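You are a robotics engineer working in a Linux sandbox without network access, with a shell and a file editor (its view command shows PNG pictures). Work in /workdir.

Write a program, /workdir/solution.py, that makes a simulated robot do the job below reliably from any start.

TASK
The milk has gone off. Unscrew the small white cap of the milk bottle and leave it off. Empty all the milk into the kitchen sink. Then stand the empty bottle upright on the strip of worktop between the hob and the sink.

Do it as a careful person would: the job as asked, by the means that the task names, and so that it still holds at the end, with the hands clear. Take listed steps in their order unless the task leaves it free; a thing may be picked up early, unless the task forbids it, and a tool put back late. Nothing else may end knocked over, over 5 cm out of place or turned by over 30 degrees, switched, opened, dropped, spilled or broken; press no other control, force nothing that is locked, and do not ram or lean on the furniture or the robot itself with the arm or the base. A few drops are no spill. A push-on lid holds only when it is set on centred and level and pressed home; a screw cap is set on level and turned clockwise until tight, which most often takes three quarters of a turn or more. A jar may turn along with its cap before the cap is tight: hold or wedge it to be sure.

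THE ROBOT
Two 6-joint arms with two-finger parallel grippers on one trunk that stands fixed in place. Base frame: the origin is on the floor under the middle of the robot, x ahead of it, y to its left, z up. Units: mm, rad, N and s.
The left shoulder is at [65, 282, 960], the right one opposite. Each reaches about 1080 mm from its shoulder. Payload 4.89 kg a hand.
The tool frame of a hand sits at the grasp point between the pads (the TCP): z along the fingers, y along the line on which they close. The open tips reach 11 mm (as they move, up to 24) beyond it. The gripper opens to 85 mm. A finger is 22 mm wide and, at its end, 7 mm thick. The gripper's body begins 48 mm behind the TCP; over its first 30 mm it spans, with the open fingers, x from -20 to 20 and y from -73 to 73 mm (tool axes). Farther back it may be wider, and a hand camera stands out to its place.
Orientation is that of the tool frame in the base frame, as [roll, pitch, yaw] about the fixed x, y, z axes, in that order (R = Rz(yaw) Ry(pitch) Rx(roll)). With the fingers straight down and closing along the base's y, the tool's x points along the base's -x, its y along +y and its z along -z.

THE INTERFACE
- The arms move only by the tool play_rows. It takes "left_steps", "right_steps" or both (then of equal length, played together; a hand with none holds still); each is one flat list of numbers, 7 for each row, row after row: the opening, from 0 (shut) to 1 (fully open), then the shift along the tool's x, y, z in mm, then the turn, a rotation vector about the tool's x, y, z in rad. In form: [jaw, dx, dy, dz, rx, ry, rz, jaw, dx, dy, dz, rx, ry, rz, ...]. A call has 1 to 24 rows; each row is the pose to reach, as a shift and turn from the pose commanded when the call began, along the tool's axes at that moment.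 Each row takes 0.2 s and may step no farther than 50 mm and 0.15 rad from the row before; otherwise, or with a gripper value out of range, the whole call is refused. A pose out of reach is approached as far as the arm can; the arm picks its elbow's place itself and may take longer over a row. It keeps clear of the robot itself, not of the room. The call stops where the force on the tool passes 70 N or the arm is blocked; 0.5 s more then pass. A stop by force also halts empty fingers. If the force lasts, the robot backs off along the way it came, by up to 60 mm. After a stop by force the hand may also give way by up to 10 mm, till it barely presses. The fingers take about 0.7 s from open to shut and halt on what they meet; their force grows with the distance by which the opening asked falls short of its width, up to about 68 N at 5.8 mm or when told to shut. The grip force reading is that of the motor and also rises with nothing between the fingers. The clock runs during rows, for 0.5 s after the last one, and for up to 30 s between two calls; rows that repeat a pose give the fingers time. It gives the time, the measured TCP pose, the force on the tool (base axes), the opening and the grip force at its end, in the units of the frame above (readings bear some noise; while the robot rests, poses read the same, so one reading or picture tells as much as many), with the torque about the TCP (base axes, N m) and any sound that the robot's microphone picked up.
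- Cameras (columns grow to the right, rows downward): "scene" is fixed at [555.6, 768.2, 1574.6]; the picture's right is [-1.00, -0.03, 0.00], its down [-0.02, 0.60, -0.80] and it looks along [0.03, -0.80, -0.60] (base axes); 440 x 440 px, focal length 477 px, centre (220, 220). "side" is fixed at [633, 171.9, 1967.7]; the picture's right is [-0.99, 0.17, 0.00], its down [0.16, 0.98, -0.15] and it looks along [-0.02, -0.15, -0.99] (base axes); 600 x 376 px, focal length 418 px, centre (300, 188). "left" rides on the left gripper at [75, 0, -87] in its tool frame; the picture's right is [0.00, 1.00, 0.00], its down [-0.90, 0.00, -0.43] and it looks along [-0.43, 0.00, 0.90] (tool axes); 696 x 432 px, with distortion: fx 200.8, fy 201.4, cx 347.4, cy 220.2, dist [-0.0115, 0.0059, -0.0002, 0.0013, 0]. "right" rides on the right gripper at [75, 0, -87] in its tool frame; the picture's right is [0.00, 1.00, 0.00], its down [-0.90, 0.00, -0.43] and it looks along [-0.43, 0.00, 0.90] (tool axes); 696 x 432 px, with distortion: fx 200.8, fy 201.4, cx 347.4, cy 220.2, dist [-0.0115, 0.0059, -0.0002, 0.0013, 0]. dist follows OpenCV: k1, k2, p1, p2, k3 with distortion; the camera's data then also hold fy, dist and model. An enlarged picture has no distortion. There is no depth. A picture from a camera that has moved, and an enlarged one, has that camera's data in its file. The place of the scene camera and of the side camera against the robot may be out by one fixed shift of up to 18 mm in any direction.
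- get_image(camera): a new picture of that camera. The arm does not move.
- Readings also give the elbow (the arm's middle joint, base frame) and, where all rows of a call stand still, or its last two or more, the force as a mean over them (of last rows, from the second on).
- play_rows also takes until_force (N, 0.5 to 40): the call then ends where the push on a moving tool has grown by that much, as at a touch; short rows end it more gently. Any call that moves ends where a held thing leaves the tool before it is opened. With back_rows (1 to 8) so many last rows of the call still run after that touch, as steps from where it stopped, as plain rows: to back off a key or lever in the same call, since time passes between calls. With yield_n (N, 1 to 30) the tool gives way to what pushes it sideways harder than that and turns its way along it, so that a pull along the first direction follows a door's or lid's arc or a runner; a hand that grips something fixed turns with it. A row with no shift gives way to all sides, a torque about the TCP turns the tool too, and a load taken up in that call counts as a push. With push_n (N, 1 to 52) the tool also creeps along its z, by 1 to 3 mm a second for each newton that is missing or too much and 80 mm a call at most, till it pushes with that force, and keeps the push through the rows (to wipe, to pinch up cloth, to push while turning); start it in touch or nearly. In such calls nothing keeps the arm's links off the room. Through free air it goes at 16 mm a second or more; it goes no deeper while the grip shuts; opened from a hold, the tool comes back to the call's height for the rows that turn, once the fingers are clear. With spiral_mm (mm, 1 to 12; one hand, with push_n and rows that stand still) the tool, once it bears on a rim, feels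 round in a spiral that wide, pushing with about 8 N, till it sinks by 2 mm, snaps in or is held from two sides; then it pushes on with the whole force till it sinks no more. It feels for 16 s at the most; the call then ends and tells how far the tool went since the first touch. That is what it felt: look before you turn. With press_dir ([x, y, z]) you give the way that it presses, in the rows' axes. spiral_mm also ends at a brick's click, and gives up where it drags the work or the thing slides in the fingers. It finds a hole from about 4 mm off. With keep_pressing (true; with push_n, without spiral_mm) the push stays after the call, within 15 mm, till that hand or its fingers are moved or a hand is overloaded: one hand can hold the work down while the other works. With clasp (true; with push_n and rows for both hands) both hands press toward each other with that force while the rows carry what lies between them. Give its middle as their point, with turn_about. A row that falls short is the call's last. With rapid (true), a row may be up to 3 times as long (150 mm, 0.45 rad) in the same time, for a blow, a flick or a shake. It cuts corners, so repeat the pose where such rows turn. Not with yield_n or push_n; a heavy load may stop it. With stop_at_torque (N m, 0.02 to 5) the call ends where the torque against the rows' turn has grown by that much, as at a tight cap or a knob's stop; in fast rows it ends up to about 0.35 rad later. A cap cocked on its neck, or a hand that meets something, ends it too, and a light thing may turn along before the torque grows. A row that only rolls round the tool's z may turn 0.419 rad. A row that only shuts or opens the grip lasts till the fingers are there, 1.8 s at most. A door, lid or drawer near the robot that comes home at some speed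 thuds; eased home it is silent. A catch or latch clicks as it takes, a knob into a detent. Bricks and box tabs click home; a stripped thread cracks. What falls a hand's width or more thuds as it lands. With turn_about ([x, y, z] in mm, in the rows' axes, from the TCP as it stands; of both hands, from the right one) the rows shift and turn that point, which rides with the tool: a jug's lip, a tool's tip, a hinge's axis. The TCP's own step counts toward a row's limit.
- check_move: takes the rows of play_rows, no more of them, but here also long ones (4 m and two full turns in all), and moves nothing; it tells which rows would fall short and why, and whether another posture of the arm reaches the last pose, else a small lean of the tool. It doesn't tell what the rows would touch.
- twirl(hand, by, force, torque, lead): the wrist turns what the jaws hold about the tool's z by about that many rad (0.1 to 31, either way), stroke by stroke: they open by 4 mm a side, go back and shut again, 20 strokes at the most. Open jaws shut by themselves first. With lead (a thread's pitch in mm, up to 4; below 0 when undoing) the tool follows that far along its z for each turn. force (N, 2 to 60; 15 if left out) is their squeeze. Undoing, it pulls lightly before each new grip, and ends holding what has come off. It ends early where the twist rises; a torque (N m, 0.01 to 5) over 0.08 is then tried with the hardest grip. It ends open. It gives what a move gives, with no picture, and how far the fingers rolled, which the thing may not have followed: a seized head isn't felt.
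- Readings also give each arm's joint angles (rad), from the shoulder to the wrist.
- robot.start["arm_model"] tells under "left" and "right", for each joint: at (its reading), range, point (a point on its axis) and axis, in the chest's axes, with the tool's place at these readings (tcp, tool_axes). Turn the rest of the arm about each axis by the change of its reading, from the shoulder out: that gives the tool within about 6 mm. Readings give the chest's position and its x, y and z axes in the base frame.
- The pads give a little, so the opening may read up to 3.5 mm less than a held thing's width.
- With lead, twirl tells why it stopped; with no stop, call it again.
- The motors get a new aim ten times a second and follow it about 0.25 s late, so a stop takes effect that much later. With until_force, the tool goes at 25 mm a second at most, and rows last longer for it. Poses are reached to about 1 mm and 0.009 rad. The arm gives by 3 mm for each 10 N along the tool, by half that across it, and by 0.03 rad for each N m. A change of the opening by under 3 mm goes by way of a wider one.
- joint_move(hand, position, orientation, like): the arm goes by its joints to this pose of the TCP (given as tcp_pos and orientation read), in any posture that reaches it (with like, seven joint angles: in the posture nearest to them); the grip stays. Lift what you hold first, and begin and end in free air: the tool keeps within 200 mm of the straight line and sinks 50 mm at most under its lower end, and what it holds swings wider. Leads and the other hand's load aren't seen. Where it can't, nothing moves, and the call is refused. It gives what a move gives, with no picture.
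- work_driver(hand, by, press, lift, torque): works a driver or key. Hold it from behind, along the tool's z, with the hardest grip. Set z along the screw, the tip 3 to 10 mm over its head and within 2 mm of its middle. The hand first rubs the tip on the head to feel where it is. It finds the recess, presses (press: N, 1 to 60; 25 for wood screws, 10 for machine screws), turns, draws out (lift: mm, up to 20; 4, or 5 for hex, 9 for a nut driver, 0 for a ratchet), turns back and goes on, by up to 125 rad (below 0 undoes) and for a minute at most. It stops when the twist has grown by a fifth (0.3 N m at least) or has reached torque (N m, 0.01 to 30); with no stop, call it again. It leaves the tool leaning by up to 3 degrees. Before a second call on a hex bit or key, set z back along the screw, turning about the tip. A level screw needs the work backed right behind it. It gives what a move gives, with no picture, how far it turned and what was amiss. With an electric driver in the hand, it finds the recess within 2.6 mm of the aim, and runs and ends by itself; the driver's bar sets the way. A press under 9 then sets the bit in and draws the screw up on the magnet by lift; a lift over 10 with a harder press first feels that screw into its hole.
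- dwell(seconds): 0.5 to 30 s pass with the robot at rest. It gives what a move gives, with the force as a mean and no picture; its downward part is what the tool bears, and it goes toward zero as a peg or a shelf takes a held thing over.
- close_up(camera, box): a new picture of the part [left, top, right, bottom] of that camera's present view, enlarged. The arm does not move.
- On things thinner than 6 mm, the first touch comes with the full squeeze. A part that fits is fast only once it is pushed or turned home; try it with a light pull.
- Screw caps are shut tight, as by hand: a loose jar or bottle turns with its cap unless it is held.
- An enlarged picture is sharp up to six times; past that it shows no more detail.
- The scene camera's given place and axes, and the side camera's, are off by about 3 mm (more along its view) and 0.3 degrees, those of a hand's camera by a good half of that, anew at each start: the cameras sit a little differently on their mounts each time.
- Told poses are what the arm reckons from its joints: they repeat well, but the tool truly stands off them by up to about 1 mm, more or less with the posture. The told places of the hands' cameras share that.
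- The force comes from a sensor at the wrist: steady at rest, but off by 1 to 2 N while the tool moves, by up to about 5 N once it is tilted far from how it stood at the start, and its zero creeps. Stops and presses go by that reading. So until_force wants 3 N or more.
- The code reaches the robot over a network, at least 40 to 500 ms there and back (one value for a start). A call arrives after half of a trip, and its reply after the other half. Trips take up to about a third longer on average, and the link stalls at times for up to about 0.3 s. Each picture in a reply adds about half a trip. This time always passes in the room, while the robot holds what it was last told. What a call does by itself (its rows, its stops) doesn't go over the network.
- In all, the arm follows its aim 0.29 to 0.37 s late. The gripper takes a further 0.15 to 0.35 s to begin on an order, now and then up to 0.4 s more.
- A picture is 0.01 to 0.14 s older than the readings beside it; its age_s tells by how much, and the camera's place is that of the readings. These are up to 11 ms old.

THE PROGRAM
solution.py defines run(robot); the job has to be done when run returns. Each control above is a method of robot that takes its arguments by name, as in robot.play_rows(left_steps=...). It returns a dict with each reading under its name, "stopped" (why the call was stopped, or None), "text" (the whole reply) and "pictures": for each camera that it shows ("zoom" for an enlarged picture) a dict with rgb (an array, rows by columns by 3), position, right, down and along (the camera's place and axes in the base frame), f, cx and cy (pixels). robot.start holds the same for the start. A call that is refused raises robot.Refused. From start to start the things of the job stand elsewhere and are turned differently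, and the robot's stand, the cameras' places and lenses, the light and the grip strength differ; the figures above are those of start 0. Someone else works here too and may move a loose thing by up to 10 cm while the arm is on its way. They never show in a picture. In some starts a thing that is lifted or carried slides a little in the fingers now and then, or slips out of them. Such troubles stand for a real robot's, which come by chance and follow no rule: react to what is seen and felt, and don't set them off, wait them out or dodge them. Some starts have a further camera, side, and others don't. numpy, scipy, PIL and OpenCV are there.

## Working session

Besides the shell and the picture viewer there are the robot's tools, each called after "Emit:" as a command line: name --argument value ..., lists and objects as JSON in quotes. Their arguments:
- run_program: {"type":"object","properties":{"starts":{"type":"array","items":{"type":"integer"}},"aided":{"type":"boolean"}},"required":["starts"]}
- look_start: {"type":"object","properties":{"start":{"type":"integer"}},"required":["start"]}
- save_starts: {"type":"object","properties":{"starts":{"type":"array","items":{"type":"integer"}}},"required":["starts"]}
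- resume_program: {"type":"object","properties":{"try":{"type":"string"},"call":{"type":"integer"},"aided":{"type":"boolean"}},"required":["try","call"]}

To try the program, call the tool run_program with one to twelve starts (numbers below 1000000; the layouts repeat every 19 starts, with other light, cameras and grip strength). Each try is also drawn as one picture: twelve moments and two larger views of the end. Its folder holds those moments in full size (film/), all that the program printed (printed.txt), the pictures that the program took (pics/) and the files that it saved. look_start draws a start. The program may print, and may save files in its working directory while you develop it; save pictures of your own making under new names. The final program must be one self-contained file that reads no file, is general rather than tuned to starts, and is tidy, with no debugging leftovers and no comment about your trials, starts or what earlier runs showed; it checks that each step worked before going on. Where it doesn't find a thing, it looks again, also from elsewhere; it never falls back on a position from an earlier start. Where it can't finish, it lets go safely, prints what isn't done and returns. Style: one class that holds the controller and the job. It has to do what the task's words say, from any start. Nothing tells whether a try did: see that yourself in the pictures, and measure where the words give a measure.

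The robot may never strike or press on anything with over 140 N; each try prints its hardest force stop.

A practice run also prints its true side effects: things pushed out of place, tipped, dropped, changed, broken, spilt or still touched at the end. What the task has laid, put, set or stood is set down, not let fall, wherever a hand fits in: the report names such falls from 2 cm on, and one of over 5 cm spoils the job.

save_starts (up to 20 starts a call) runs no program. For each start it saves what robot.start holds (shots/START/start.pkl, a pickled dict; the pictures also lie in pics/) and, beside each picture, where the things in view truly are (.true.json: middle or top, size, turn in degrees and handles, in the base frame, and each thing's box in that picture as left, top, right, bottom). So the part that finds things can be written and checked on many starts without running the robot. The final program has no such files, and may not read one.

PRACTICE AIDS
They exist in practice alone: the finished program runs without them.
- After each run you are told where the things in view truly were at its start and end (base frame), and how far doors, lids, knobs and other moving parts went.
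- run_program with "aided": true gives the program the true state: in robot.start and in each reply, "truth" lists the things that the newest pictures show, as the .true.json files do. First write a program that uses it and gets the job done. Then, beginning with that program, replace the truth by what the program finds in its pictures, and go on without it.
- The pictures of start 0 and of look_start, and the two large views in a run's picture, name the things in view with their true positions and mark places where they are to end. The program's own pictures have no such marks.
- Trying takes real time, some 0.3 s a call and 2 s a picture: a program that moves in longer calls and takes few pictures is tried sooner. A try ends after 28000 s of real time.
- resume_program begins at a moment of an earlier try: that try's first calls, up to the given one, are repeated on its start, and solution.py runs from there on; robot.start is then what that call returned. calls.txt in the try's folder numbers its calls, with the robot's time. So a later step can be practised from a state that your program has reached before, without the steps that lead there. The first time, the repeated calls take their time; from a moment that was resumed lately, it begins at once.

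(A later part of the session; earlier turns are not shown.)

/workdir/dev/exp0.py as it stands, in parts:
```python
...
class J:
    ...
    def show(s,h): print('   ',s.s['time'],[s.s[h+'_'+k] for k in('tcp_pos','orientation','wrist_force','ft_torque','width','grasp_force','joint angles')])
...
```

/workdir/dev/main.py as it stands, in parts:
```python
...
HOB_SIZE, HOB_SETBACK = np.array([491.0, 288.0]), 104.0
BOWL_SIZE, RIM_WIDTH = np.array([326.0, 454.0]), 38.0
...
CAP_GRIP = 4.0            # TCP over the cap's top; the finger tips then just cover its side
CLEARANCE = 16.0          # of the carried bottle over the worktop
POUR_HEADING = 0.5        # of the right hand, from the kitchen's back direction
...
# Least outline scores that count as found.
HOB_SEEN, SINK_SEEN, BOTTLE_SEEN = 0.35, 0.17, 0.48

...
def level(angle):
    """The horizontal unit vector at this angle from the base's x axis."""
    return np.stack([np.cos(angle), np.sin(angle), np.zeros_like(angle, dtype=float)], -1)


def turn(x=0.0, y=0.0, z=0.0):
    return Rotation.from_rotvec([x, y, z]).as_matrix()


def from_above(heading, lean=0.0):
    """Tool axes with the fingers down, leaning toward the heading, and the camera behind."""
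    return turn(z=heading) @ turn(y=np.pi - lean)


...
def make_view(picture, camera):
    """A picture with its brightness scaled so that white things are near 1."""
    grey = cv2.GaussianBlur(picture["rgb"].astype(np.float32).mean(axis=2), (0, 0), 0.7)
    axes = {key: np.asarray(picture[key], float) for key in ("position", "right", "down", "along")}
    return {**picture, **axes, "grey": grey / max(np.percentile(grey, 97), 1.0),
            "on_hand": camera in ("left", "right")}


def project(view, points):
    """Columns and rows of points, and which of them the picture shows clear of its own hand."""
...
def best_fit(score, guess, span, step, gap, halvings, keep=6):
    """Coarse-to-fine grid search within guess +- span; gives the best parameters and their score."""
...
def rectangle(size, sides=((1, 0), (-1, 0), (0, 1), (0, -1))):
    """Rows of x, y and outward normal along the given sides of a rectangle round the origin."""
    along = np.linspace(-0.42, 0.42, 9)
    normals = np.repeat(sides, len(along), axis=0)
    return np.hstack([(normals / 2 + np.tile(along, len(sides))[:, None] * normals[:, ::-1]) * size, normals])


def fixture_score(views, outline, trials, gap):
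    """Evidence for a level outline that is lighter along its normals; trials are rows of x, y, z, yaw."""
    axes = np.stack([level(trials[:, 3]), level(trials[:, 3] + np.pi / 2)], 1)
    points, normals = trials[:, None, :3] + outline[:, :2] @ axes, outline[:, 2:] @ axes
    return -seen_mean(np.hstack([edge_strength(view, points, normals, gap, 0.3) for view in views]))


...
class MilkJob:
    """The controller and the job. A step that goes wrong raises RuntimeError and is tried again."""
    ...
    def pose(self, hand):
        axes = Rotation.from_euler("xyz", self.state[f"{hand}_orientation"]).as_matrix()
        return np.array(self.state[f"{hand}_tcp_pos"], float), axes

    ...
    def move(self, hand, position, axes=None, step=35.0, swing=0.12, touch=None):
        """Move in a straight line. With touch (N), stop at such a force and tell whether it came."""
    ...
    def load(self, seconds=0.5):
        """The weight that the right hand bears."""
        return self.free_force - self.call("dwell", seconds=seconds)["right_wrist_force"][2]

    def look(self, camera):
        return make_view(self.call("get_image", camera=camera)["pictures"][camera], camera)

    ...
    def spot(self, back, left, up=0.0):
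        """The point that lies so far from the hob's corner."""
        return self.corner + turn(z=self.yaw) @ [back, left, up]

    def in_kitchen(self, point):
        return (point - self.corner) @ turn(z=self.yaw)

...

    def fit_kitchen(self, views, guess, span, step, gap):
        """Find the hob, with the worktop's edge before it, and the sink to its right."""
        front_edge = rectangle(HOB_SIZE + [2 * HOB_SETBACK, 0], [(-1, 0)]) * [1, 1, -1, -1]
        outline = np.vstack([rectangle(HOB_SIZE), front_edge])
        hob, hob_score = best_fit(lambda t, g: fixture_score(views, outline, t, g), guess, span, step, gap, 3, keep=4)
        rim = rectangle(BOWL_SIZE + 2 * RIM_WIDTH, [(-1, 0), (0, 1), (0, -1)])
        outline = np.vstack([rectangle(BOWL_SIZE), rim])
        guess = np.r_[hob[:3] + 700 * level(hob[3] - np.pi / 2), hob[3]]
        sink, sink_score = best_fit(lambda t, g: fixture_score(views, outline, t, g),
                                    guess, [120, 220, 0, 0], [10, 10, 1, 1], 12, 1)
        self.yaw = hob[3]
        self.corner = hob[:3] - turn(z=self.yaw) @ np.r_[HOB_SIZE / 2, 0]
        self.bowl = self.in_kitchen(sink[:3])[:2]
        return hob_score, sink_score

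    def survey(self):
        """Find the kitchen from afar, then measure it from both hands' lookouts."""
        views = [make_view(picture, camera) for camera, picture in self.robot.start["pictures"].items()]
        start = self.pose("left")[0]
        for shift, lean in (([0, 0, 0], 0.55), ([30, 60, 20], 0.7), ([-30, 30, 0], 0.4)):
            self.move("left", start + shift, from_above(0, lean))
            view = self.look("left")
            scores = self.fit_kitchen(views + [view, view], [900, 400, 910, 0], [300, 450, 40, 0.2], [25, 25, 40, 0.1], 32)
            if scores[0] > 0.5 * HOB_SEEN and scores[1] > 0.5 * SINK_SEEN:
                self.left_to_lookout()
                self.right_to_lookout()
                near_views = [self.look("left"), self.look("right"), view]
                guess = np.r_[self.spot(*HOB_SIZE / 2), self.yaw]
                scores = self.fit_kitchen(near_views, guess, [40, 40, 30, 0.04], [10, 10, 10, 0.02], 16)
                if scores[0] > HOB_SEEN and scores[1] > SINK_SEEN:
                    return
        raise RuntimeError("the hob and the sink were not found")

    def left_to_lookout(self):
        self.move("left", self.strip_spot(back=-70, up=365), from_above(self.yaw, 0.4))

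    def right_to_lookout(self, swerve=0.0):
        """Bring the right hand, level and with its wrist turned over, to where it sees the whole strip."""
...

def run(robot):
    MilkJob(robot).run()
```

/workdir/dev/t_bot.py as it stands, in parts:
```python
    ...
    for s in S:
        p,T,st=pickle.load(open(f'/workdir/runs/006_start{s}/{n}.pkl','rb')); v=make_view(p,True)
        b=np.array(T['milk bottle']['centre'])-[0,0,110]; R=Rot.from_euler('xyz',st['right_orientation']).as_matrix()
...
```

```bash
cd /workdir && sed -n 300,318p dev/main.py; grep -v '^\s*$' runs/008_start2/printed.txt | grep fit| cut -c1-260; grep -v '^\s*$' runs/008_start3/printed.txt | cut -c1-200
```

```text
    def fit_standing(self, views, guess, span):
        """The foot of the bottle if the views show it standing within span of the guess."""
        def score(feet, gap):
            return np.mean([bottle_score(view, feet, UP, gap, self.capped) for view in views], axis=0)

        rough, _ = best_fit(score, np.r_[guess[:2], self.corner[2]], [span, span, 0], [4, 4, 1], 4, 1)
        foot, found = best_fit(score, rough, [8, 8, 4], [2, 2, 2], 2, 1)
        return foot if found > BOTTLE_SEEN else None

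    def find_bottle(self):
        """Look for the standing bottle from the lookout, and from either side of it."""
        for swerve in (0.0, -0.25, 0.2):
            self.right_to_lookout(swerve)
            foot = self.fit_standing([self.look("right")], self.strip_spot(), 240)
            if foot is not None:
                return foot
        raise RuntimeError("the bottle is not to be seen standing on the worktop")

      fit fit_kitchen [921.88, 496.88, 910.0, 0.0] 0.27
      fit fit_kitchen [896.88, -143.12, 910.0, 0.0] 0.25
      fit fit_kitchen [910.62, 496.88, 915.0, 0.0] 0.28
      fit fit_kitchen [855.62, -138.12, 915.0, 0.0] 0.25
      fit fit_kitchen [918.75, 496.88, 910.0, 0.0] 0.28
      fit fit_kitchen [893.75, -143.12, 910.0, 0.0] 0.25
      fit fit_kitchen [910.0, 496.88, 915.0, 0.0] 0.29
      fit fit_kitchen [855.0, -138.12, 915.0, 0.0] 0.26
      fit fit_kitchen [921.88, 500.0, 905.0, -0.01] 0.25
      fit fit_kitchen [898.13, -144.95, 905.0, -0.01] 0.23
      fit fit_kitchen [909.38, 496.25, 916.25, -0.0] 0.27
      fit fit_kitchen [857.63, -138.75, 916.25, -0.0] 0.25
1 move<survey l 1.9 [414.2, 229.2, 1283.9] [-0.7, 1.0, -0.2] 85.2 0.0 ('tle', [707, 259, 1020], 0) ('cap', [707, 259, 1126], 0)
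2 look<survey l 1.9 [414.2, 229.2, 1283.9] [-0.7, 1.0, -0.2] 85.2 0.0 ('tle', [707, 259, 1020], 0) ('cap', [707, 259, 1126], 0)
      fit fit_kitchen [915.62, 443.75, 910.0, 0.0] 0.25
      fit fit_kitchen [890.62, -191.25, 910.0, 0.0] 0.3
3 move<left_to_lookout<survey l 5.5 [600.7, 187.0, 1274.3] [-1.0, 0.9, 0.0] 85.2 0.0 ('tle', [707, 259, 1020], 0) ('cap', [707, 259, 1126], 0)
4 right_to_lookout<survey r 9.6 [449.2, -77.4, 1160.4] [-2.4, -2.8, 0.9] 85.2 0.1 ('tle', [707, 259, 1020], 0)
5 look<survey l 9.6 [600.6, 187.1, 1274.1] [-0.6, 1.0, 0.2] 85.2 0.1 ('tle', [707, 259, 1020], 0) ('cap', [707, 259, 1126], 0)
6 look<survey r 9.6 [449.2, -77.4, 1160.4] [-2.4, -2.8, 0.9] 85.2 0.1 ('tle', [707, 259, 1020], 0)
      fit fit_kitchen [905.62, 443.75, 912.5, 0.0] 0.34
      fit fit_kitchen [850.62, -186.25, 912.5, 0.0] 0.27
7 move<survey l 12.9 [445.4, 289.3, 1303.2] [-1.0, 0.6, -0.5] 85.2 0.1 ('tle', [707, 259, 1020], 0) ('cap', [707, 259, 1126], 0)
8 look<survey l 12.9 [445.4, 289.3, 1303.2] [-1.0, 0.6, -0.5] 85.2 0.1 ('tle', [707, 259, 1020], 0) ('cap', [707, 259, 1126], 0)
      fit fit_kitchen [915.62, 443.75, 910.0, 0.0] 0.3
      fit fit_kitchen [890.62, -191.25, 910.0, 0.0] 0.29
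9 move<left_to_lookout<survey l 16.7 [599.7, 186.8, 1274.5] [-0.7, 1.1, -0.3] 85.2 0.0 ('tle', [707, 259, 1020], 0) ('cap', [707, 259, 1126], 0)
10 move<right_to_lookout<survey r 17.9 [449.7, -77.5, 1159.9] [-2.4, -3.5, 0.1] 85.2 0.1 ('tle', [707, 259, 1020], 0)
11 look<survey l 17.9 [599.5, 186.9, 1274.6] [-0.7, 0.9, 0.2] 85.2 0.0 ('tle', [707, 259, 1020], 0) ('cap', [707, 259, 1126], 0)
12 look<survey r 17.9 [449.7, -77.5, 1159.9] [-2.4, -3.5, 0.1] 85.2 0.1 ('tle', [707, 259, 1020], 0)
      fit fit_kitchen [904.38, 445.0, 912.5, 0.0] 0.36
      fit fit_kitchen [851.12, -190.0, 912.5, 0.0] 0.27
13 move<right_to_lookout<find_bottle r 20.2 [440.9, -78.3, 1161.9] [-1.9, -3.4, -0.1] 85.2 0.1 ('tle', [707, 259, 1020], 0)
14 look<find_bottle<take_bottle r 20.2 [440.9, -78.3, 1161.9] [-1.9, -3.4, -0.1] 85.2 0.1 ('tle', [707, 259, 1020], 0)
      fit fit_standing [703.52, 255.66, 912.5] 0.82
      fit fit_standing [708.52, 261.66, 909.5] 0.83
15 move<approach_bottle<take_bottle r 24.2 [538.0, 107.8, 1009.9] [-2.1, -3.5, 0.7] 85.2 0.1 ('tle', [707, 259, 1020], 0)
16 look<approach_bottle<take_bottle r 24.2 [538.0, 107.8, 1009.9] [-2.1, -3.5, 0.7] 85.2 0.1 ('tle', [707, 259, 1020], 0)
      fit fit_standing [718.52, 269.66, 912.5] 0.75
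      fit fit_standing [708.52, 260.66, 908.5] 0.75
17 move<approach_bottle<take_bottle r 26.4 [589.6, 152.8, 1007.9] [-2.8, -3.2, 0.5] 85.2 0.1 ('tle', [707, 259, 1020], 0)
18 look<approach_bottle<take_bottle r 26.4 [589.6, 152.8, 1007.9] [-2.8, -3.2, 0.5] 85.2 0.1 ('tle', [707, 259, 1020], 0)
      fit fit_standing [718.52, 268.66, 912.5] 0.77
      fit fit_standing [708.52, 260.66, 908.5] 0.73
19 move<approach_bottle<take_bottle r 28.5 [630.1, 191.0, 1008.7] [-2.3, -3.8, -0.2] 85.2 0.0 ('tle', [707, 259, 1020], 0)
20 look<approach_bottle<take_bottle r 28.5 [630.1, 191.0, 1008.7] [-2.3, -3.8, -0.2] 85.2 0.0 ('tle', [707, 259, 1020], 0)
      fit fit_standing [714.52, 264.66, 912.5] 0.77
      fit fit_standing [707.52, 259.66, 908.5] 0.75
21 move<approach_bottle<take_bottle r 30.4 [662.8, 219.6, 1008.9] [-3.0, -3.1, 0.5] 85.2 0.0 ('tle', [707, 259, 1020], 0)
22 look<approach_bottle<take_bottle r 30.4 [662.8, 219.6, 1008.9] [-3.0, -3.1, 0.5] 85.2 0.0 ('tle', [707, 259, 1020], 0)
      fit fit_standing [707.52, 259.66, 912.5] 0.76
      fit fit_standing [707.52, 259.66, 908.5] 0.74
23 move<approach_bottle<take_bottle r 34.5 [708.1, 259.6, 1007.8] [-2.8, -3.4, 0.5] 85.2 0.0 ('tle', [707, 259, 1020], 0)
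24 look<fit_hold<grip_bottle r 34.5 [708.1, 259.6, 1007.8] [-2.8, -3.4, 0.5] 85.2 0.0 ('tle', [707, 259, 1020], 0)
      fit fit_hold [97.3, 0.0, 1.0, 0.0] 0.62
25 load<grip_bottle<take_bottle r 36.3 [708.1, 259.5, 1008.0] [-2.1, -3.3, 0.6] 85.2 0.2 ('tle', [707, 259, 1020], 0)
26 set_jaws<grip_bottle<take_bottle r 39.1 [707.9, 259.7, 1008.1] [-2.4, -3.8, 0.0] 61.2 63.7 ('tle', [707, 259, 1020], 0)
27 load<set_down<unscrew_cap r 40.8 [707.9, 259.7, 1008.1] [-2.1, -3.8, 0.1] 61.2 63.6 ('tle', [707, 259, 1020], 0)
28 set_jaws<unscrew_cap<remove_cap l 42.2 [599.6, 186.8, 1274.6] [-0.8, 0.7, 0.0] 85.2 0.1 ('tle', [707, 259, 1020], 0) ('cap', [707, 259, 1126], 0)
29 move<unscrew_cap<remove_cap l 44.8 [708.8, 259.9, 1177.6] [-0.4, 0.1, -0.2] 85.2 0.1 ('tle', [707, 259, 1020], 0) ('cap', [707, 259, 1126], 0)
30 move<unscrew_cap<remove_cap l 47.4 [709.0, 260.9, 1138.2] [-0.2, 0.7, 0.3] 85.2 0.1 ('tle', [707, 259, 1020], 0) ('cap', [707, 259, 1126], 0)
31 set_jaws<unscrew_cap<remove_cap l 50.2 [708.2, 260.2, 1139.0] [-2.9, -1.6, 2.5] 42.3 64.3 ('tle', [708, 259, 1020], 0) ('cap', [708, 260, 1127], 0)
32 unscrew_cap<remove_cap l 75.5 [706.9, 259.1, 1146.9] [0.2, 0.2, -0.3] 42.3 63.7 ('tle', [707, 259, 1020], 0) ('cap', [707, 259, 1134], 1)
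   !! ['fingers rolled: -6.632', 'strokes: 3', 'stopped: it has come off its thread and is still held']
33 move<unscrew_cap<remove_cap l 77.7 [706.7, 258.9, 1168.9] [-0.2, 0.4, -0.2] 42.3 63.3 ('tle', [707, 259, 1020], 0) ('cap', [707, 259, 1156], 1)
34 move<put_cap_down<remove_cap l 81.0 [661.5, 324.4, 1169.0] [0.3, 0.1, -0.3] 42.3 63.8 ('tle', [707, 259, 1020], 0) ('cap', [662, 324, 1156], 1)
35 move<put_cap_down<remove_cap l 84.4 [617.6, 390.9, 1169.5] [-0.5, 0.2, -0.1] 42.3 63.5 ('tle', [707, 259, 1020], 0) ('cap', [618, 391, 1157], 1)
36 move<put_cap_down<remove_cap l 87.1 [617.3, 390.3, 950.0] [-0.1, 0.1, 0.4] 42.3 63.9 ('tle', [707, 259, 1020], 0) ('cap', [617, 390, 938], 1)
37 move<put_cap_down<remove_cap l 90.2 [617.6, 390.6, 932.6] [0.0, 0.6, 0.8] 42.3 64.2 ('tle', [707, 259, 1020], 0) ('cap', [618, 390, 920], 1)
   !! ['stopped in row 11 (left hand): the force on the tool changed by as much as was asked; the commanded pose now l']
38 set_jaws<withdraw_left<remove_cap l 91.9 [617.6, 390.6, 932.6] [-0.2, 0.5, 0.3] 63.9 0.1 ('tle', [707, 259, 1020], 0) ('cap', [617, 390, 917], 0)
39 move<withdraw_left<remove_cap l 94.3 [616.3, 389.7, 1175.7] [-0.4, 0.0, -0.3] 63.9 0.0 ('tle', [707, 259, 1020], 0) ('cap', [617, 390, 917], 0)
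40 move<left_to_lookout<withdraw_left l 96.6 [591.0, 187.9, 1277.3] [-1.3, 0.8, -0.2] 84.8 0.1 ('tle', [707, 259, 1020], 0) ('cap', [617, 390, 917], 0)
41 move<lift<carry r 98.6 [708.2, 259.6, 1024.8] [-1.7, -4.0, -6.1] 61.2 63.1 ('tle', [708, 259, 1037], 0)
42 look<fit_hold<check_hold r 98.6 [708.2, 259.6, 1024.8] [-1.7, -4.0, -6.1] 61.2 63.1 ('tle', [707, 259, 1037], 0)
      fit fit_hold [97.3, 0.5, 2.0, 0.0] 0.64
43 load<lift<carry r 100.6 [708.2, 259.6, 1024.9] [-1.7, -3.5, -6.3] 61.2 63.5 ('tle', [708, 259, 1037], 0)
44 move<carry<empty_bottle r 104.4 [703.3, 189.3, 1025.9] [-1.7, -2.8, -6.0] 61.2 63.1 ('tle', [703, 189, 1038], 0)
45 look<fit_hold<check_hold r 104.4 [703.3, 189.3, 1025.9] [-1.7, -2.8, -6.0] 61.2 63.1 ('tle', [703, 188, 1038], 0)
      fit fit_hold [96.3, 0.5, 0.0, 0.03] 0.59
46 move<carry<empty_bottle r 108.9 [703.9, 119.5, 1025.8] [-1.9, -2.6, -5.8] 61.2 63.6 ('tle', [703, 119, 1038], 0)
47 look<fit_hold<check_hold r 108.9 [703.9, 119.5, 1025.8] [-1.9, -2.6, -5.8] 61.2 63.6 ('tle', [703, 119, 1037], 0)
      fit fit_hold [98.3, 0.5, 3.0, -0.02] 0.56
48 move<carry<empty_bottle r 110.9 [696.5, 112.7, 1027.9] [-1.7, -2.7, -5.9] 61.2 63.4 ('tle', [696, 112, 1040], 0)
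49 look<fit_hold<check_hold r 110.9 [696.5, 112.7, 1027.9] [-1.7, -2.7, -5.9] 61.2 63.4 ('tle', [696, 112, 1039], 0)
      fit fit_hold [98.3, 0.5, 1.0, 0.0] 0.58
50 move<tilt_to<empty_bottle r 114.4 [723.9, 72.8, 1030.4] [-2.1, -2.7, -6.1] 61.2 63.0 ('tle', [725, 69, 1042], 19)
51 look<fit_hold<check_hold r 114.4 [723.9, 72.8, 1030.4] [-2.1, -2.7, -6.1] 61.2 63.0 ('tle', [725, 69, 1042], 19)
      fit fit_hold [97.3, 0.0, 1.0, 0.02] 0.57
52 move<tilt_to<empty_bottle r 117.9 [746.0, 34.3, 1024.2] [-2.0, -2.3, -5.7] 61.2 64.0 ('tle', [749, 28, 1034], 38)
53 look<fit_hold<check_hold r 117.9 [746.0, 34.3, 1024.2] [-2.0, -2.3, -5.7] 61.2 64.0 ('tle', [749, 28, 1034], 38)
      fit fit_hold [97.3, 0.5, 1.0, 0.02] 0.58
54 move<tilt_to<empty_bottle r 121.1 [764.5, 0.4, 1018.1] [-1.9, -3.2, -5.4] 61.2 63.2 ('tle', [768, -8, 1025], 57)
55 look<fit_hold<check_hold r 121.1 [764.5, 0.4, 1018.1] [-1.9, -3.2, -5.4] 61.2 63.2 ('tle', [768, -8, 1025], 57)
      fit fit_hold [97.3, 0.5, 2.0, 0.0] 0.62
56 move<tilt_to<empty_bottle r 127.3 [768.2, -12.3, 1017.4] [-2.3, -2.6, -5.6] 61.2 63.7 ('tle', [773, -22, 1021], 75)
57 look<fit_hold<check_hold r 127.3 [768.2, -12.3, 1017.4] [-2.3, -2.6, -5.6] 61.2 63.7 ('tle', [773, -22, 1021], 75)
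      fit fit_hold [97.3, 1.0, 2.0, 0.0] 0.58
58 move<tilt_to<empty_bottle r 133.4 [770.1, -14.2, 1018.5] [-1.8, -2.7, -3.4] 61.2 62.6 ('tle', [775, -24, 1019], 91)
59 look<fit_hold<check_hold r 133.4 [770.1, -14.2, 1018.5] [-1.8, -2.7, -3.4] 61.2 62.6 ('tle', [775, -24, 1019], 91)
      fit fit_hold [97.3, 0.5, 2.0, 0.0] 0.57
60 move<tilt_to<empty_bottle r 139.6 [767.3, -10.8, 1017.5] [-1.3, -3.1, -1.1] 61.2 61.4 ('tle', [772, -20, 1014], 109)
61 look<fit_hold<check_hold r 139.6 [767.3, -10.8, 1017.5] [-1.3, -3.1, -1.1] 61.2 61.4 ('tle', [772, -20, 1014], 109)
      fit fit_hold [96.3, 0.5, 1.0, 0.02] 0.58
62 move<tilt_to<empty_bottle r 145.0 [764.7, 1.7, 1016.7] [-1.7, -3.5, -1.3] 61.2 60.9 ('tle', [769, -7, 1011], 123)
63 look<fit_hold<check_hold r 145.0 [764.7, 1.7, 1016.7] [-1.7, -3.5, -1.3] 61.2 60.9 ('tle', [769, -7, 1011], 123)
      fit fit_hold [96.3, 0.5, 1.0, 0.02] 0.61
64 load<empty_bottle r 149.5 [764.8, 1.7, 1016.8] [-2.0, -3.2, -1.3] 61.2 61.6 ('tle', [769, -7, 1011], 123)
65 load<empty_bottle r 153.3 [764.8, 1.7, 1016.8] [-1.6, -2.7, -1.3] 61.2 61.7 ('tle', [769, -7, 1011], 123)
66 move<tilt_to<raise_bottle r 156.4 [771.4, -12.4, 1017.1] [-1.8, -3.6, -1.5] 61.2 61.3 ('tle', [776, -22, 1019], 86)
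67 look<fit_hold<check_hold r 156.4 [771.4, -12.4, 1017.1] [-1.8, -3.6, -1.5] 61.2 61.3 ('tle', [776, -22, 1019], 86)
      fit fit_hold [96.3, 0.5, 0.0, 0.03] 0.59
68 move<tilt_to<raise_bottle r 159.8 [766.5, 1.5, 1017.6] [-1.8, -3.0, -1.5] 61.2 61.7 ('tle', [770, -7, 1024], 57)
69 look<fit_hold<check_hold r 159.8 [766.5, 1.5, 1017.6] [-1.8, -3.0, -1.5] 61.2 61.7 ('tle', [770, -7, 1024], 57)
      fit fit_hold [97.3, 0.5, 2.0, 0.0] 0.61
70 move<tilt_to<raise_bottle r 162.9 [743.7, 33.1, 1024.0] [-1.2, -3.2, -1.6] 61.2 61.7 ('tle', [746, 27, 1033], 38)
71 look<fit_hold<check_hold r 162.9 [743.7, 33.1, 1024.0] [-1.2, -3.2, -1.6] 61.2 61.7 ('tle', [746, 27, 1033], 38)
      fit fit_hold [98.3, 0.5, 1.0, 0.0] 0.55
72 move<tilt_to<raise_bottle r 166.4 [723.7, 72.9, 1031.5] [-2.1, -3.1, -1.7] 60.0 54.9 ('tle', [724, 69, 1042], 19)
73 look<fit_hold<check_hold r 166.4 [723.7, 72.9, 1031.5] [-2.1, -3.1, -1.7] 60.0 54.9 ('tle', [724, 69, 1042], 19)
      fit fit_hold [99.3, 0.5, 1.0, 0.0] 0.59
74 move<tilt_to<raise_bottle r 170.0 [699.9, 114.7, 1027.3] [-1.8, -3.2, -1.7] 60.0 54.8 ('tle', [699, 114, 1039], 0)
75 look<fit_hold<check_hold r 170.0 [699.9, 114.7, 1027.3] [-1.8, -3.2, -1.7] 60.0 54.8 ('tle', [699, 114, 1039], 0)
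      fit fit_hold [98.3, 0.0, 1.0, 0.0] 0.61
76 load<empty_bottle r 173.5 [699.9, 114.6, 1027.6] [-2.1, -3.1, -1.6] 60.0 54.5 ('tle', [699, 114, 1039], 0)
77 move<lift<carry r 174.7 [699.9, 114.6, 1027.0] [-1.7, -2.6, -1.3] 60.0 54.5 ('tle', [699, 114, 1039], 0)
78 look<fit_hold<check_hold r 174.7 [699.9, 114.6, 1027.0] [-1.7, -2.6, -1.3] 60.0 54.5 ('tle', [699, 114, 1039], 0)
      fit fit_hold [98.3, 0.0, 1.0, 0.0] 0.6
79 load<lift<carry r 176.7 [699.9, 114.6, 1027.1] [-1.9, -3.0, -1.2] 60.0 55.0 ('tle', [699, 114, 1039], 0)
80 move<carry<stand_bottle r 180.6 [733.7, 177.1, 1026.2] [-1.8, -3.6, -2.3] 60.0 55.6 ('tle', [733, 176, 1038], 0)
81 look<fit_hold<check_hold r 180.6 [733.7, 177.1, 1026.2] [-1.8, -3.6, -2.3] 60.0 55.6 ('tle', [733, 176, 1038], 0)
      fit fit_hold [98.3, 1.0, 1.0, 0.0] 0.62
82 move<carry<stand_bottle r 182.9 [738.5, 187.1, 1026.9] [-2.4, -3.4, -2.1] 60.0 54.7 ('tle', [737, 186, 1038], 0)
83 look<fit_hold<check_hold r 182.9 [738.5, 187.1, 1026.9] [-2.4, -3.4, -2.1] 60.0 54.7 ('tle', [737, 186, 1039], 0)
      fit fit_hold [98.3, 0.0, 0.0, 0.0] 0.62
84 load<set_down<stand_bottle r 184.8 [738.5, 187.0, 1027.2] [-2.0, -3.4, -1.8] 60.0 55.4 ('tle', [737, 186, 1039], 0)
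85 move<set_down<stand_bottle r 188.8 [738.6, 186.6, 1008.1] [-1.9, -3.4, 1.4] 60.0 54.9 ('tle', [738, 185, 1020], 0)
   !! ['stopped in row 15 (right hand): the force on the tool changed by as much as was asked; the commanded pose now ']
86 load<set_down<stand_bottle r 190.1 [738.6, 186.6, 1008.1] [-2.2, -3.6, 0.6] 60.0 55.0 ('tle', [738, 185, 1020], 0)
87 set_jaws<release<stand_bottle r 191.8 [738.6, 186.6, 1008.1] [-2.0, -3.2, 0.6] 68.0 0.0 ('tle', [738, 185, 1020], 0)
88 set_jaws<release<stand_bottle r 193.6 [738.5, 186.6, 1008.1] [-2.3, -3.6, 0.3] 85.2 0.0 ('tle', [738, 185, 1020], 0)
89 move<back_off<stand_bottle r 196.3 [611.3, 73.5, 1008.7] [-2.1, -2.9, 0.0] 85.2 0.0 ('tle', [738, 185, 1020], 0)
90 look<stand_bottle r 196.3 [611.3, 73.5, 1008.7] [-2.1, -2.9, 0.0] 85.2 0.0 ('tle', [738, 185, 1020], 0)
      fit fit_standing [747.52, 193.66, 912.5] 0.63
      fit fit_standing [737.52, 185.66, 907.5] 0.62
Done.
```

```bash
cd /workdir && cat dev/t_kit.py; cat dev/common.py; cat dev/sheetp.py; python dev/sheetp.py /tmp/s.png 2 432 runs/008_start0/p002.pkl runs/008_start0/p005.pkl runs/008_start0/p006.pkl runs/008_start2/p005.pkl
```

```text
from common import load
from vis import *
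import time,pickle,os,sys
np.set_printoptions(precision=2,suppress=True,linewidth=200)
for s in range(0,39):
    d,T=load(s); g=np.array(T['worktop by the hob']['top']); t=time.time()
    V=[make_view(p,c in('left','right')) for c,p in d['pictures'].items() if c!='side']
    h,sh=best_fit(lambda t,gap:rectangle_score(V,HOB_SIZE,t,gap),[900,400,915,0],[300,500,40,.2],[25,25,40,.1],24,3)
    k,sk=best_fit(lambda t,gap:rectangle_score(V,BOWL_SIZE,t,gap),[h[0],h[1]-700,h[2]-3,h[3]],[150,300,0,0],[12,12,1,1],12,2)
    o=''
    f=f'/workdir/runs/006_start{s}/'
    if os.path.exists(f):
        V=[make_view(pickle.load(open(f+n+'.pkl','rb'))[0],True) for n in('l0','r0')]+[v for v in V if v['on_hand']]
        h2,s2=best_fit(lambda t,gap:rectangle_score(V,HOB_SIZE,t,gap),h,[40,40,30,.04],[10,10,10,.02],12,3,keep=2)
        k2,s3=best_fit(lambda t,gap:rectangle_score(V,BOWL_SIZE,t,gap),[h[0],h[1]-700,h2[2]-3,h2[3]],[150,300,0,0],[12,12,1,1],12,3)
        o=f'{h2-[*g,0]} {s2:.2f} {k2[:2]-g[:2]} {s3:.2f}'
    print(s,(h-[*g,0]),'%.2f'%sh,(k[:2]-g[:2]).round(),'%.2f'%sk,'%.1fs'%(time.time()-t),o)
import pickle, numpy as np, cv2, json, glob
def load(s):
    d=pickle.load(open(f'/workdir/shots/{s}/start.pkl','rb'))
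    T={}
    for f in glob.glob(f'/workdir/shots/{s}/pics/*.true.json'):
        for t in json.load(open(f))['things']: T[t['name']]=t
    return d,T
def project(p,P):
    P=np.asarray(P,float)-np.asarray(p['position'])
    z=P@np.asarray(p['along']); x=P@np.asarray(p['right'])/z; y=P@np.asarray(p['down'])/z
    if p.get('dist') is not None:
        k1,k2,p1,p2,k3=p['dist']; r2=x*x+y*y; g=1+k1*r2+k2*r2*r2+k3*r2**3
        x,y=x*g+2*p1*x*y+p2*(r2+2*x*x), y*g+p1*(r2+2*y*y)+2*p2*x*y
    return np.stack([p['cx']+p['f']*x,p['cy']+p.get('fy',p['f'])*y],-1)
import sys, cv2, numpy as np, pickle
out,cols,H=sys.argv[1],int(sys.argv[2]),int(sys.argv[3]); ims=[]
for f in sys.argv[4:]:
    im=pickle.load(open(f,'rb'))[0]['rgb'][:,:,::-1].copy(); k=H/im.shape[0]; im=cv2.resize(im,(round(im.shape[1]*k),H),interpolation=cv2.INTER_AREA)
    p=f.split('/'); cv2.putText(im,p[-2][4:]+' '+p[-1][:-4],(3,14),0,.5,(0,0,255),1); ims.append(im)
rows=[np.hstack(ims[i:i+cols]) for i in range(0,len(ims),cols)]; W=max(r.shape[1] for r in rows)
cv2.imwrite(out,np.vstack([np.pad(r,((0,0),(0,W-r.shape[1]),(0,0))) for r in rows]))
```

View /tmp/s.png

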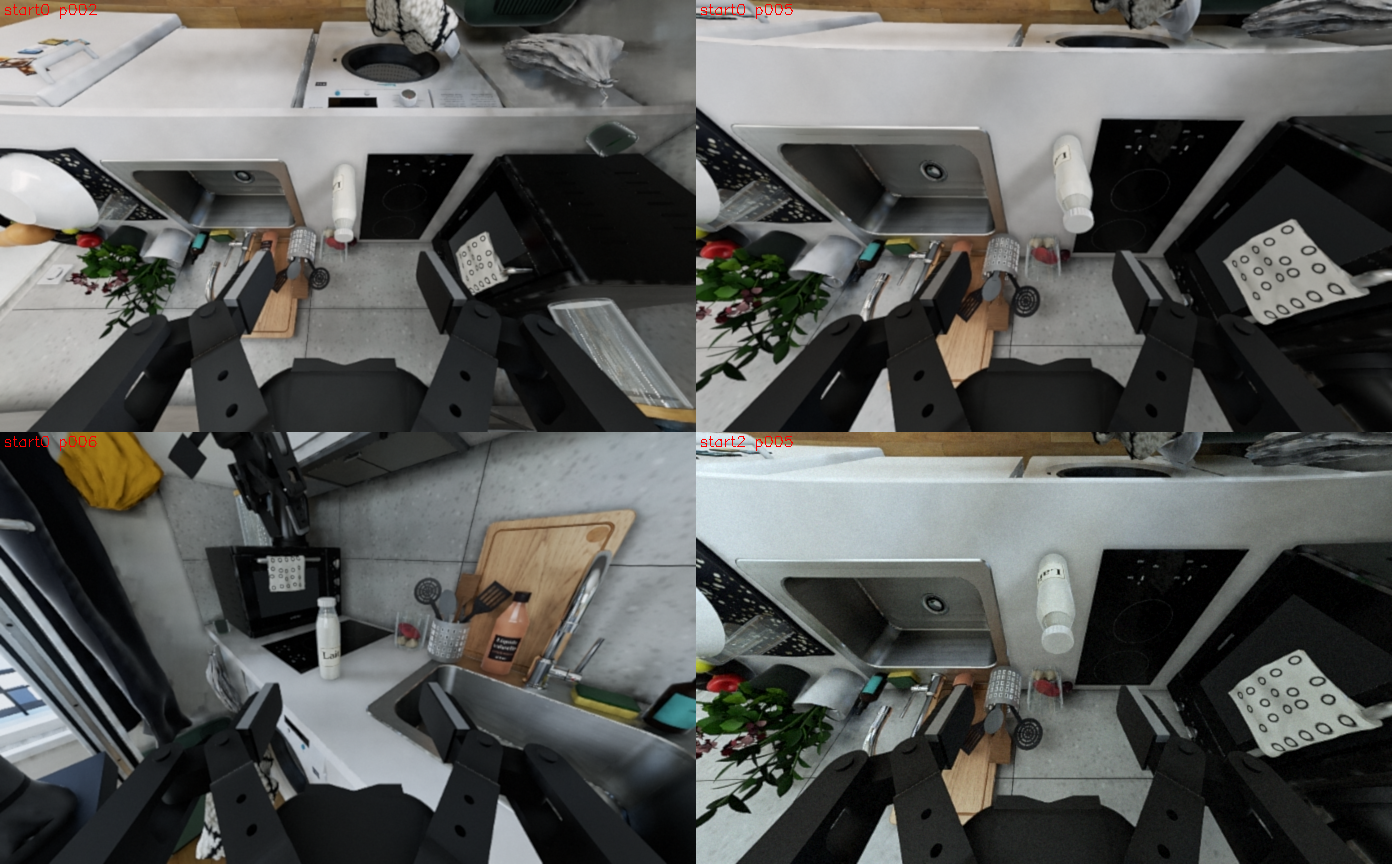

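```bash
cd /workdir/dev && cat > t_kit2.py <<'EOF'
from common import load
import main as M
from main import *
import time,pickle,os,sys
np.set_printoptions(precision=2,suppress=True,linewidth=200)
class R: start={}
for s in [1,2,3,4,5,6,7,8,9,10,15,16]:
    d,T=load(s); g=np.array(T['worktop by the hob']['top']); t=time.time()
    f=f'/workdir/runs/006_start{s}/'
    V=[make_view(pickle.load(open(f+n+'.pkl','rb'))[0],'left') for n in('l0','r0')]
    j=MilkJob(R())
    sc=j.fit_kitchen(V,np.r_[g+[133,248,0],0],[40, 40, 30, 0.04], [10, 10, 10, 0.02], 16)
    hob=np.r_[j.spot(*HOB_SIZE/2),j.yaw]; sink=np.r_[j.spot(*j.bowl),j.yaw]
    o=[[float(fixture_score(V,rectangle(sz),p[None],gap)[0]) for gap in (4,8,12,20)] for sz,p in((HOB_SIZE,hob),(BOWL_SIZE,sink))]
    # false places
    rng=np.random.default_rng(0); tr=hob+rng.uniform(-1,1,(20000,4))*[300,900,30,.2]; tr=tr[np.linalg.norm(tr[:,:2]-hob[:2],axis=1)>60]
    tr2=sink+rng.uniform(-1,1,(20000,4))*[120,220,0,0]; tr2=tr2[np.linalg.norm(tr2[:,:2]-sink[:2],axis=1)>60]
    print(s,j.corner-g,sink[:3]-g,np.array(sc),np.array(o).ravel(),fixture_score(V,rectangle(HOB_SIZE),tr,12).max().round(2),fixture_score(V,rectangle(BOWL_SIZE),tr2,12).max().round(2))
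EOF
python t_kit2.py
```

```text
1 [-113.39  104.64    1.25] [  78.5  -390.75    1.25] [0.37 0.23] [0.43 0.51 0.55 0.56 0.2  0.24 0.23 0.22] 0.26 0.18
2 [-110.    105.25    0.  ] [  80.5  -390.75    0.  ] [0.35 0.2 ] [0.41 0.5  0.53 0.53 0.17 0.23 0.21 0.22] 0.26 0.17
3 [-117.5   102.75    1.25] [  73.   -388.25    1.25] [0.41 0.23] [0.46 0.53 0.56 0.56 0.21 0.26 0.23 0.21] 0.29 0.19
4 [-113.39  100.89    1.25] [ 113.5  -389.5     1.25] [0.4  0.23] [0.46 0.54 0.56 0.54 0.13 0.18 0.14 0.09] 0.29 0.25
5 [-117.5   105.25    2.5 ] [  73.   -385.75    2.5 ] [0.35 0.21] [0.4  0.48 0.52 0.55 0.16 0.24 0.25 0.24] 0.27 0.17
6 [-110.    100.25    1.25] [  80.5  -390.75    1.25] [0.39 0.21] [0.45 0.51 0.53 0.52 0.16 0.23 0.22 0.25] 0.28 0.18
7 [-114.28   95.27    1.25] [  79.   -394.49    1.25] [0.38 0.22] [0.43 0.51 0.54 0.56 0.2  0.24 0.22 0.21] 0.25 0.19
8 [-111.61  104.61    1.25] [  77.5  -392.      1.25] [0.39 0.22] [0.44 0.52 0.55 0.56 0.16 0.23 0.21 0.2 ] 0.28 0.19
9 [-113.22  103.98    0.  ] [ 109.5  -388.24    0.  ] [0.36 0.22] [0.44 0.52 0.55 0.54 0.15 0.16 0.14 0.13] 0.26 0.23
10 [-113.75  104.      0.  ] [ 106.75 -387.      0.  ] [0.42 0.22] [0.46 0.54 0.57 0.6  0.12 0.15 0.17 0.18] 0.26 0.25
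15 [-108.91  104.66   -6.25] [  85.75 -394.48   -6.25] [0.35 0.18] [0.4  0.49 0.51 0.52 0.15 0.2  0.21 0.24] 0.25 0.14
16 [-112.66  105.91    0.  ] [  77.   -388.23    0.  ] [0.39 0.24] [0.46 0.53 0.55 0.54 0.22 0.25 0.24 0.22] 0.28 0.2
```

```bash
cd /workdir/dev && cat > t_rect.py <<'EOF'
from common import load
from main import *
import pickle
ims=[]
for s,n in ((4,'l0'),(3,'r0')):
    d,T=load(s); g=np.array(T['worktop by the hob']['top'])
    p=pickle.load(open(f'/workdir/runs/006_start{s}/{n}.pkl','rb'))[0]; v=make_view(p,'left')
    X,Y=np.meshgrid(np.arange(400,-260,-1.),np.arange(450,-750,-1.),indexing='ij')
    P=np.stack([X,Y,0*X],-1)+g
    c,r,ok=project(v,P)
    im=cv2.remap(p['rgb'][:,:,::-1],(c-.5).astype(np.float32),(r-.5).astype(np.float32),cv2.INTER_CUBIC)
    for x in range(-200,400,100): cv2.line(im,(0,400-x),(15,400-x),(0,0,255),1); cv2.putText(im,str(x),(18,404-x),0,.4,(0,0,255),1);cv2.line(im,(830,400-x),(850,400-x),(0,0,255),1)
    for y in range(-700,450,100): cv2.line(im,(450-y,645),(450-y,660),(0,0,255),1); cv2.putText(im,str(y),(440-y,640),0,.4,(0,0,255),1);cv2.line(im,(450-y,340),(450-y,355),(0,0,255),1)
    ims.append(im)
cv2.imwrite('/tmp/s.png',np.vstack(ims))
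EOF
python t_rect.py
```

```text
(no output)
```

View /tmp/s.png

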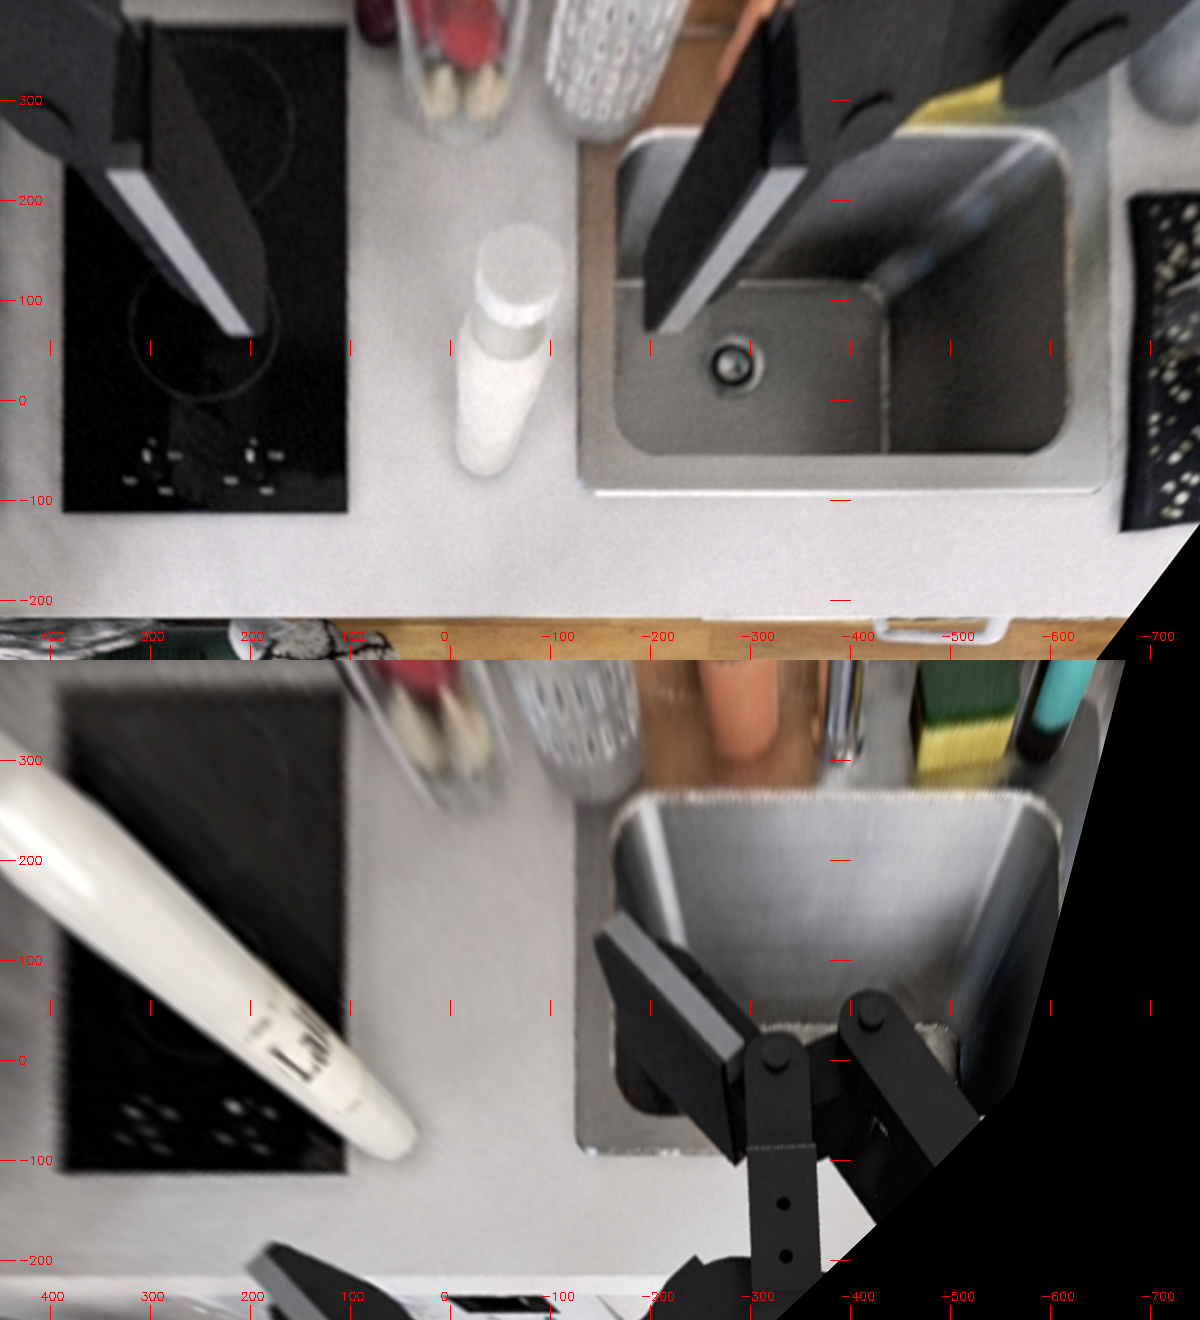

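```bash
cd /workdir/dev && python - <<'EOF'
s=open('main.py').read()
old=s[s.index("    def fit_kitchen"):s.index("    def left_to_lookout")]
new='''    def fit_kitchen(self, views, guess, span, step, gap):
        """Find the hob, with the worktop's edge before it, and the sink to its right; tell how well they show."""
        front_edge = rectangle(HOB_SIZE + [2 * HOB_SETBACK, 0], [(-1, 0)]) * [1, 1, -1, -1]
        hob_outline = np.vstack([rectangle(HOB_SIZE), front_edge])
        hob, _ = best_fit(lambda t, g: fixture_score(views, hob_outline, t, g), guess, span, step, gap, 3, keep=4)
        sides = [(-1, 0), (0, 1), (0, -1)]
        sink_outline = np.vstack([rectangle(BOWL_SIZE, sides), rectangle(BOWL_SIZE + 2 * RIM_WIDTH, sides)])
        guess = np.r_[hob[:3] + 700 * level(hob[3] - np.pi / 2), hob[3]]
        sink, sink_score = best_fit(lambda t, g: fixture_score(views, sink_outline, t, g),
                                    guess, [120, 220, 0, 0], [10, 10, 1, 1], 16, 1)
        self.yaw = hob[3]
        self.corner = hob[:3] - turn(z=self.yaw) @ np.r_[HOB_SIZE / 2, 0]
        self.bowl = self.in_kitchen(sink[:3])[:2]
        hob_score = fixture_score(views, rectangle(HOB_SIZE), hob[None], 12)[0]
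        return min(hob_score / HOB_SEEN, sink_score / SINK_SEEN)

    def survey(self):
        """Find the kitchen from afar, then measure it from both hands' lookouts."""
        views = [make_view(picture, camera) for camera, picture in self.robot.start["pictures"].items()]
        start = self.pose("left")[0]
        for shift, lean in (([0, 0, 0], 0.55), ([30, 60, 20], 0.7), ([-30, 30, 0], 0.4)):
            self.move("left", start + shift, from_above(0, lean))
            view = self.look("left")
            if self.fit_kitchen(views + [view, view], [900, 400, 910, 0], [300, 450, 40, 0.2], [25, 25, 40, 0.1], 32) < 0.6:
                continue
            self.left_to_lookout()
            self.right_to_lookout()
            near_views = [self.look("left"), self.look("right"), view]
            guess = np.r_[self.spot(*HOB_SIZE / 2), self.yaw]
            if self.fit_kitchen(near_views, guess, [40, 40, 30, 0.04], [10, 10, 10, 0.02], 16) > 1:
                return
        raise RuntimeError("the hob and the sink were not found")

'''
s=s.replace(old,new)
s=s.replace("HOB_SEEN, SINK_SEEN, BOTTLE_SEEN = 0.35, 0.17, 0.48","HOB_SEEN, SINK_SEEN, BOTTLE_SEEN = 0.32, 0.15, 0.48")
s=s.replace("CLEARANCE = 16.0 ","CLEARANCE = 30.0 ")
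open('main.py','w').write(s)
s=open('debug_tail.py').read()
s=s.replace("def run(robot):","""    def fit_kitchen(s, *a):
        r = MilkJob.fit_kitchen(s, *a); print('      kitchen', round(r, 2)); return r
def run(robot):""")
open('debug_tail.py','w').write(s)
EOF
python t_kit2.py; cat main.py debug_tail.py > ../solution.py
```

```text
1 [-113.39  104.64    1.25] [ 108.5  -390.75    1.25] 1.704172861008417 [0.43 0.51 0.55 0.56 0.14 0.16 0.15 0.11] 0.26 0.27
2 [-110.    105.25    0.  ] [ 110.5  -390.75    0.  ] 1.642356032416934 [0.41 0.5  0.53 0.53 0.13 0.14 0.14 0.1 ] 0.26 0.24
3 [-117.5   102.75    1.25] [ 103.   -388.25    1.25] 1.740573322962201 [0.46 0.53 0.56 0.56 0.15 0.17 0.16 0.14] 0.29 0.24
4 [-113.39  100.89    1.25] [ 108.5  -389.5     1.25] 1.7441433573526048 [0.46 0.54 0.56 0.54 0.15 0.16 0.14 0.11] 0.29 0.25
5 [-117.5   105.25    2.5 ] [ 103.   -385.75    2.5 ] 1.6320667569599454 [0.4  0.48 0.52 0.55 0.12 0.15 0.15 0.13] 0.27 0.24
6 [-110.    100.25    1.25] [ 110.5  -390.75    1.25] 1.6590585631708943 [0.45 0.51 0.53 0.52 0.12 0.14 0.16 0.17] 0.28 0.23
7 [-114.28   95.27    1.25] [ 109.   -389.49    1.25] 1.6987887121015979 [0.43 0.51 0.54 0.56 0.1  0.16 0.14 0.12] 0.25 0.25
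8 [-111.61  104.61    1.25] [ 112.5  -387.      1.25] 1.719510555267334 [0.44 0.52 0.55 0.56 0.08 0.14 0.14 0.11] 0.28 0.25
9 [-113.22  103.98    0.  ] [ 109.5  -388.24    0.  ] 1.7043403216770718 [0.44 0.52 0.55 0.54 0.15 0.16 0.14 0.13] 0.26 0.23
10 [-113.75  104.      0.  ] [ 106.75 -387.      0.  ] 1.781850769406273 [0.46 0.54 0.57 0.6  0.12 0.15 0.17 0.18] 0.26 0.25
15 [-108.91  104.66   -6.25] [ 115.75 -394.48   -6.25] 1.6045998013208784 [0.4  0.49 0.51 0.52 0.13 0.14 0.14 0.15] 0.25 0.2
16 [-112.66  105.91    0.  ] [ 107.   -388.23    0.  ] 1.726588937971327 [0.46 0.53 0.55 0.54 0.14 0.18 0.17 0.12] 0.28 0.25
```

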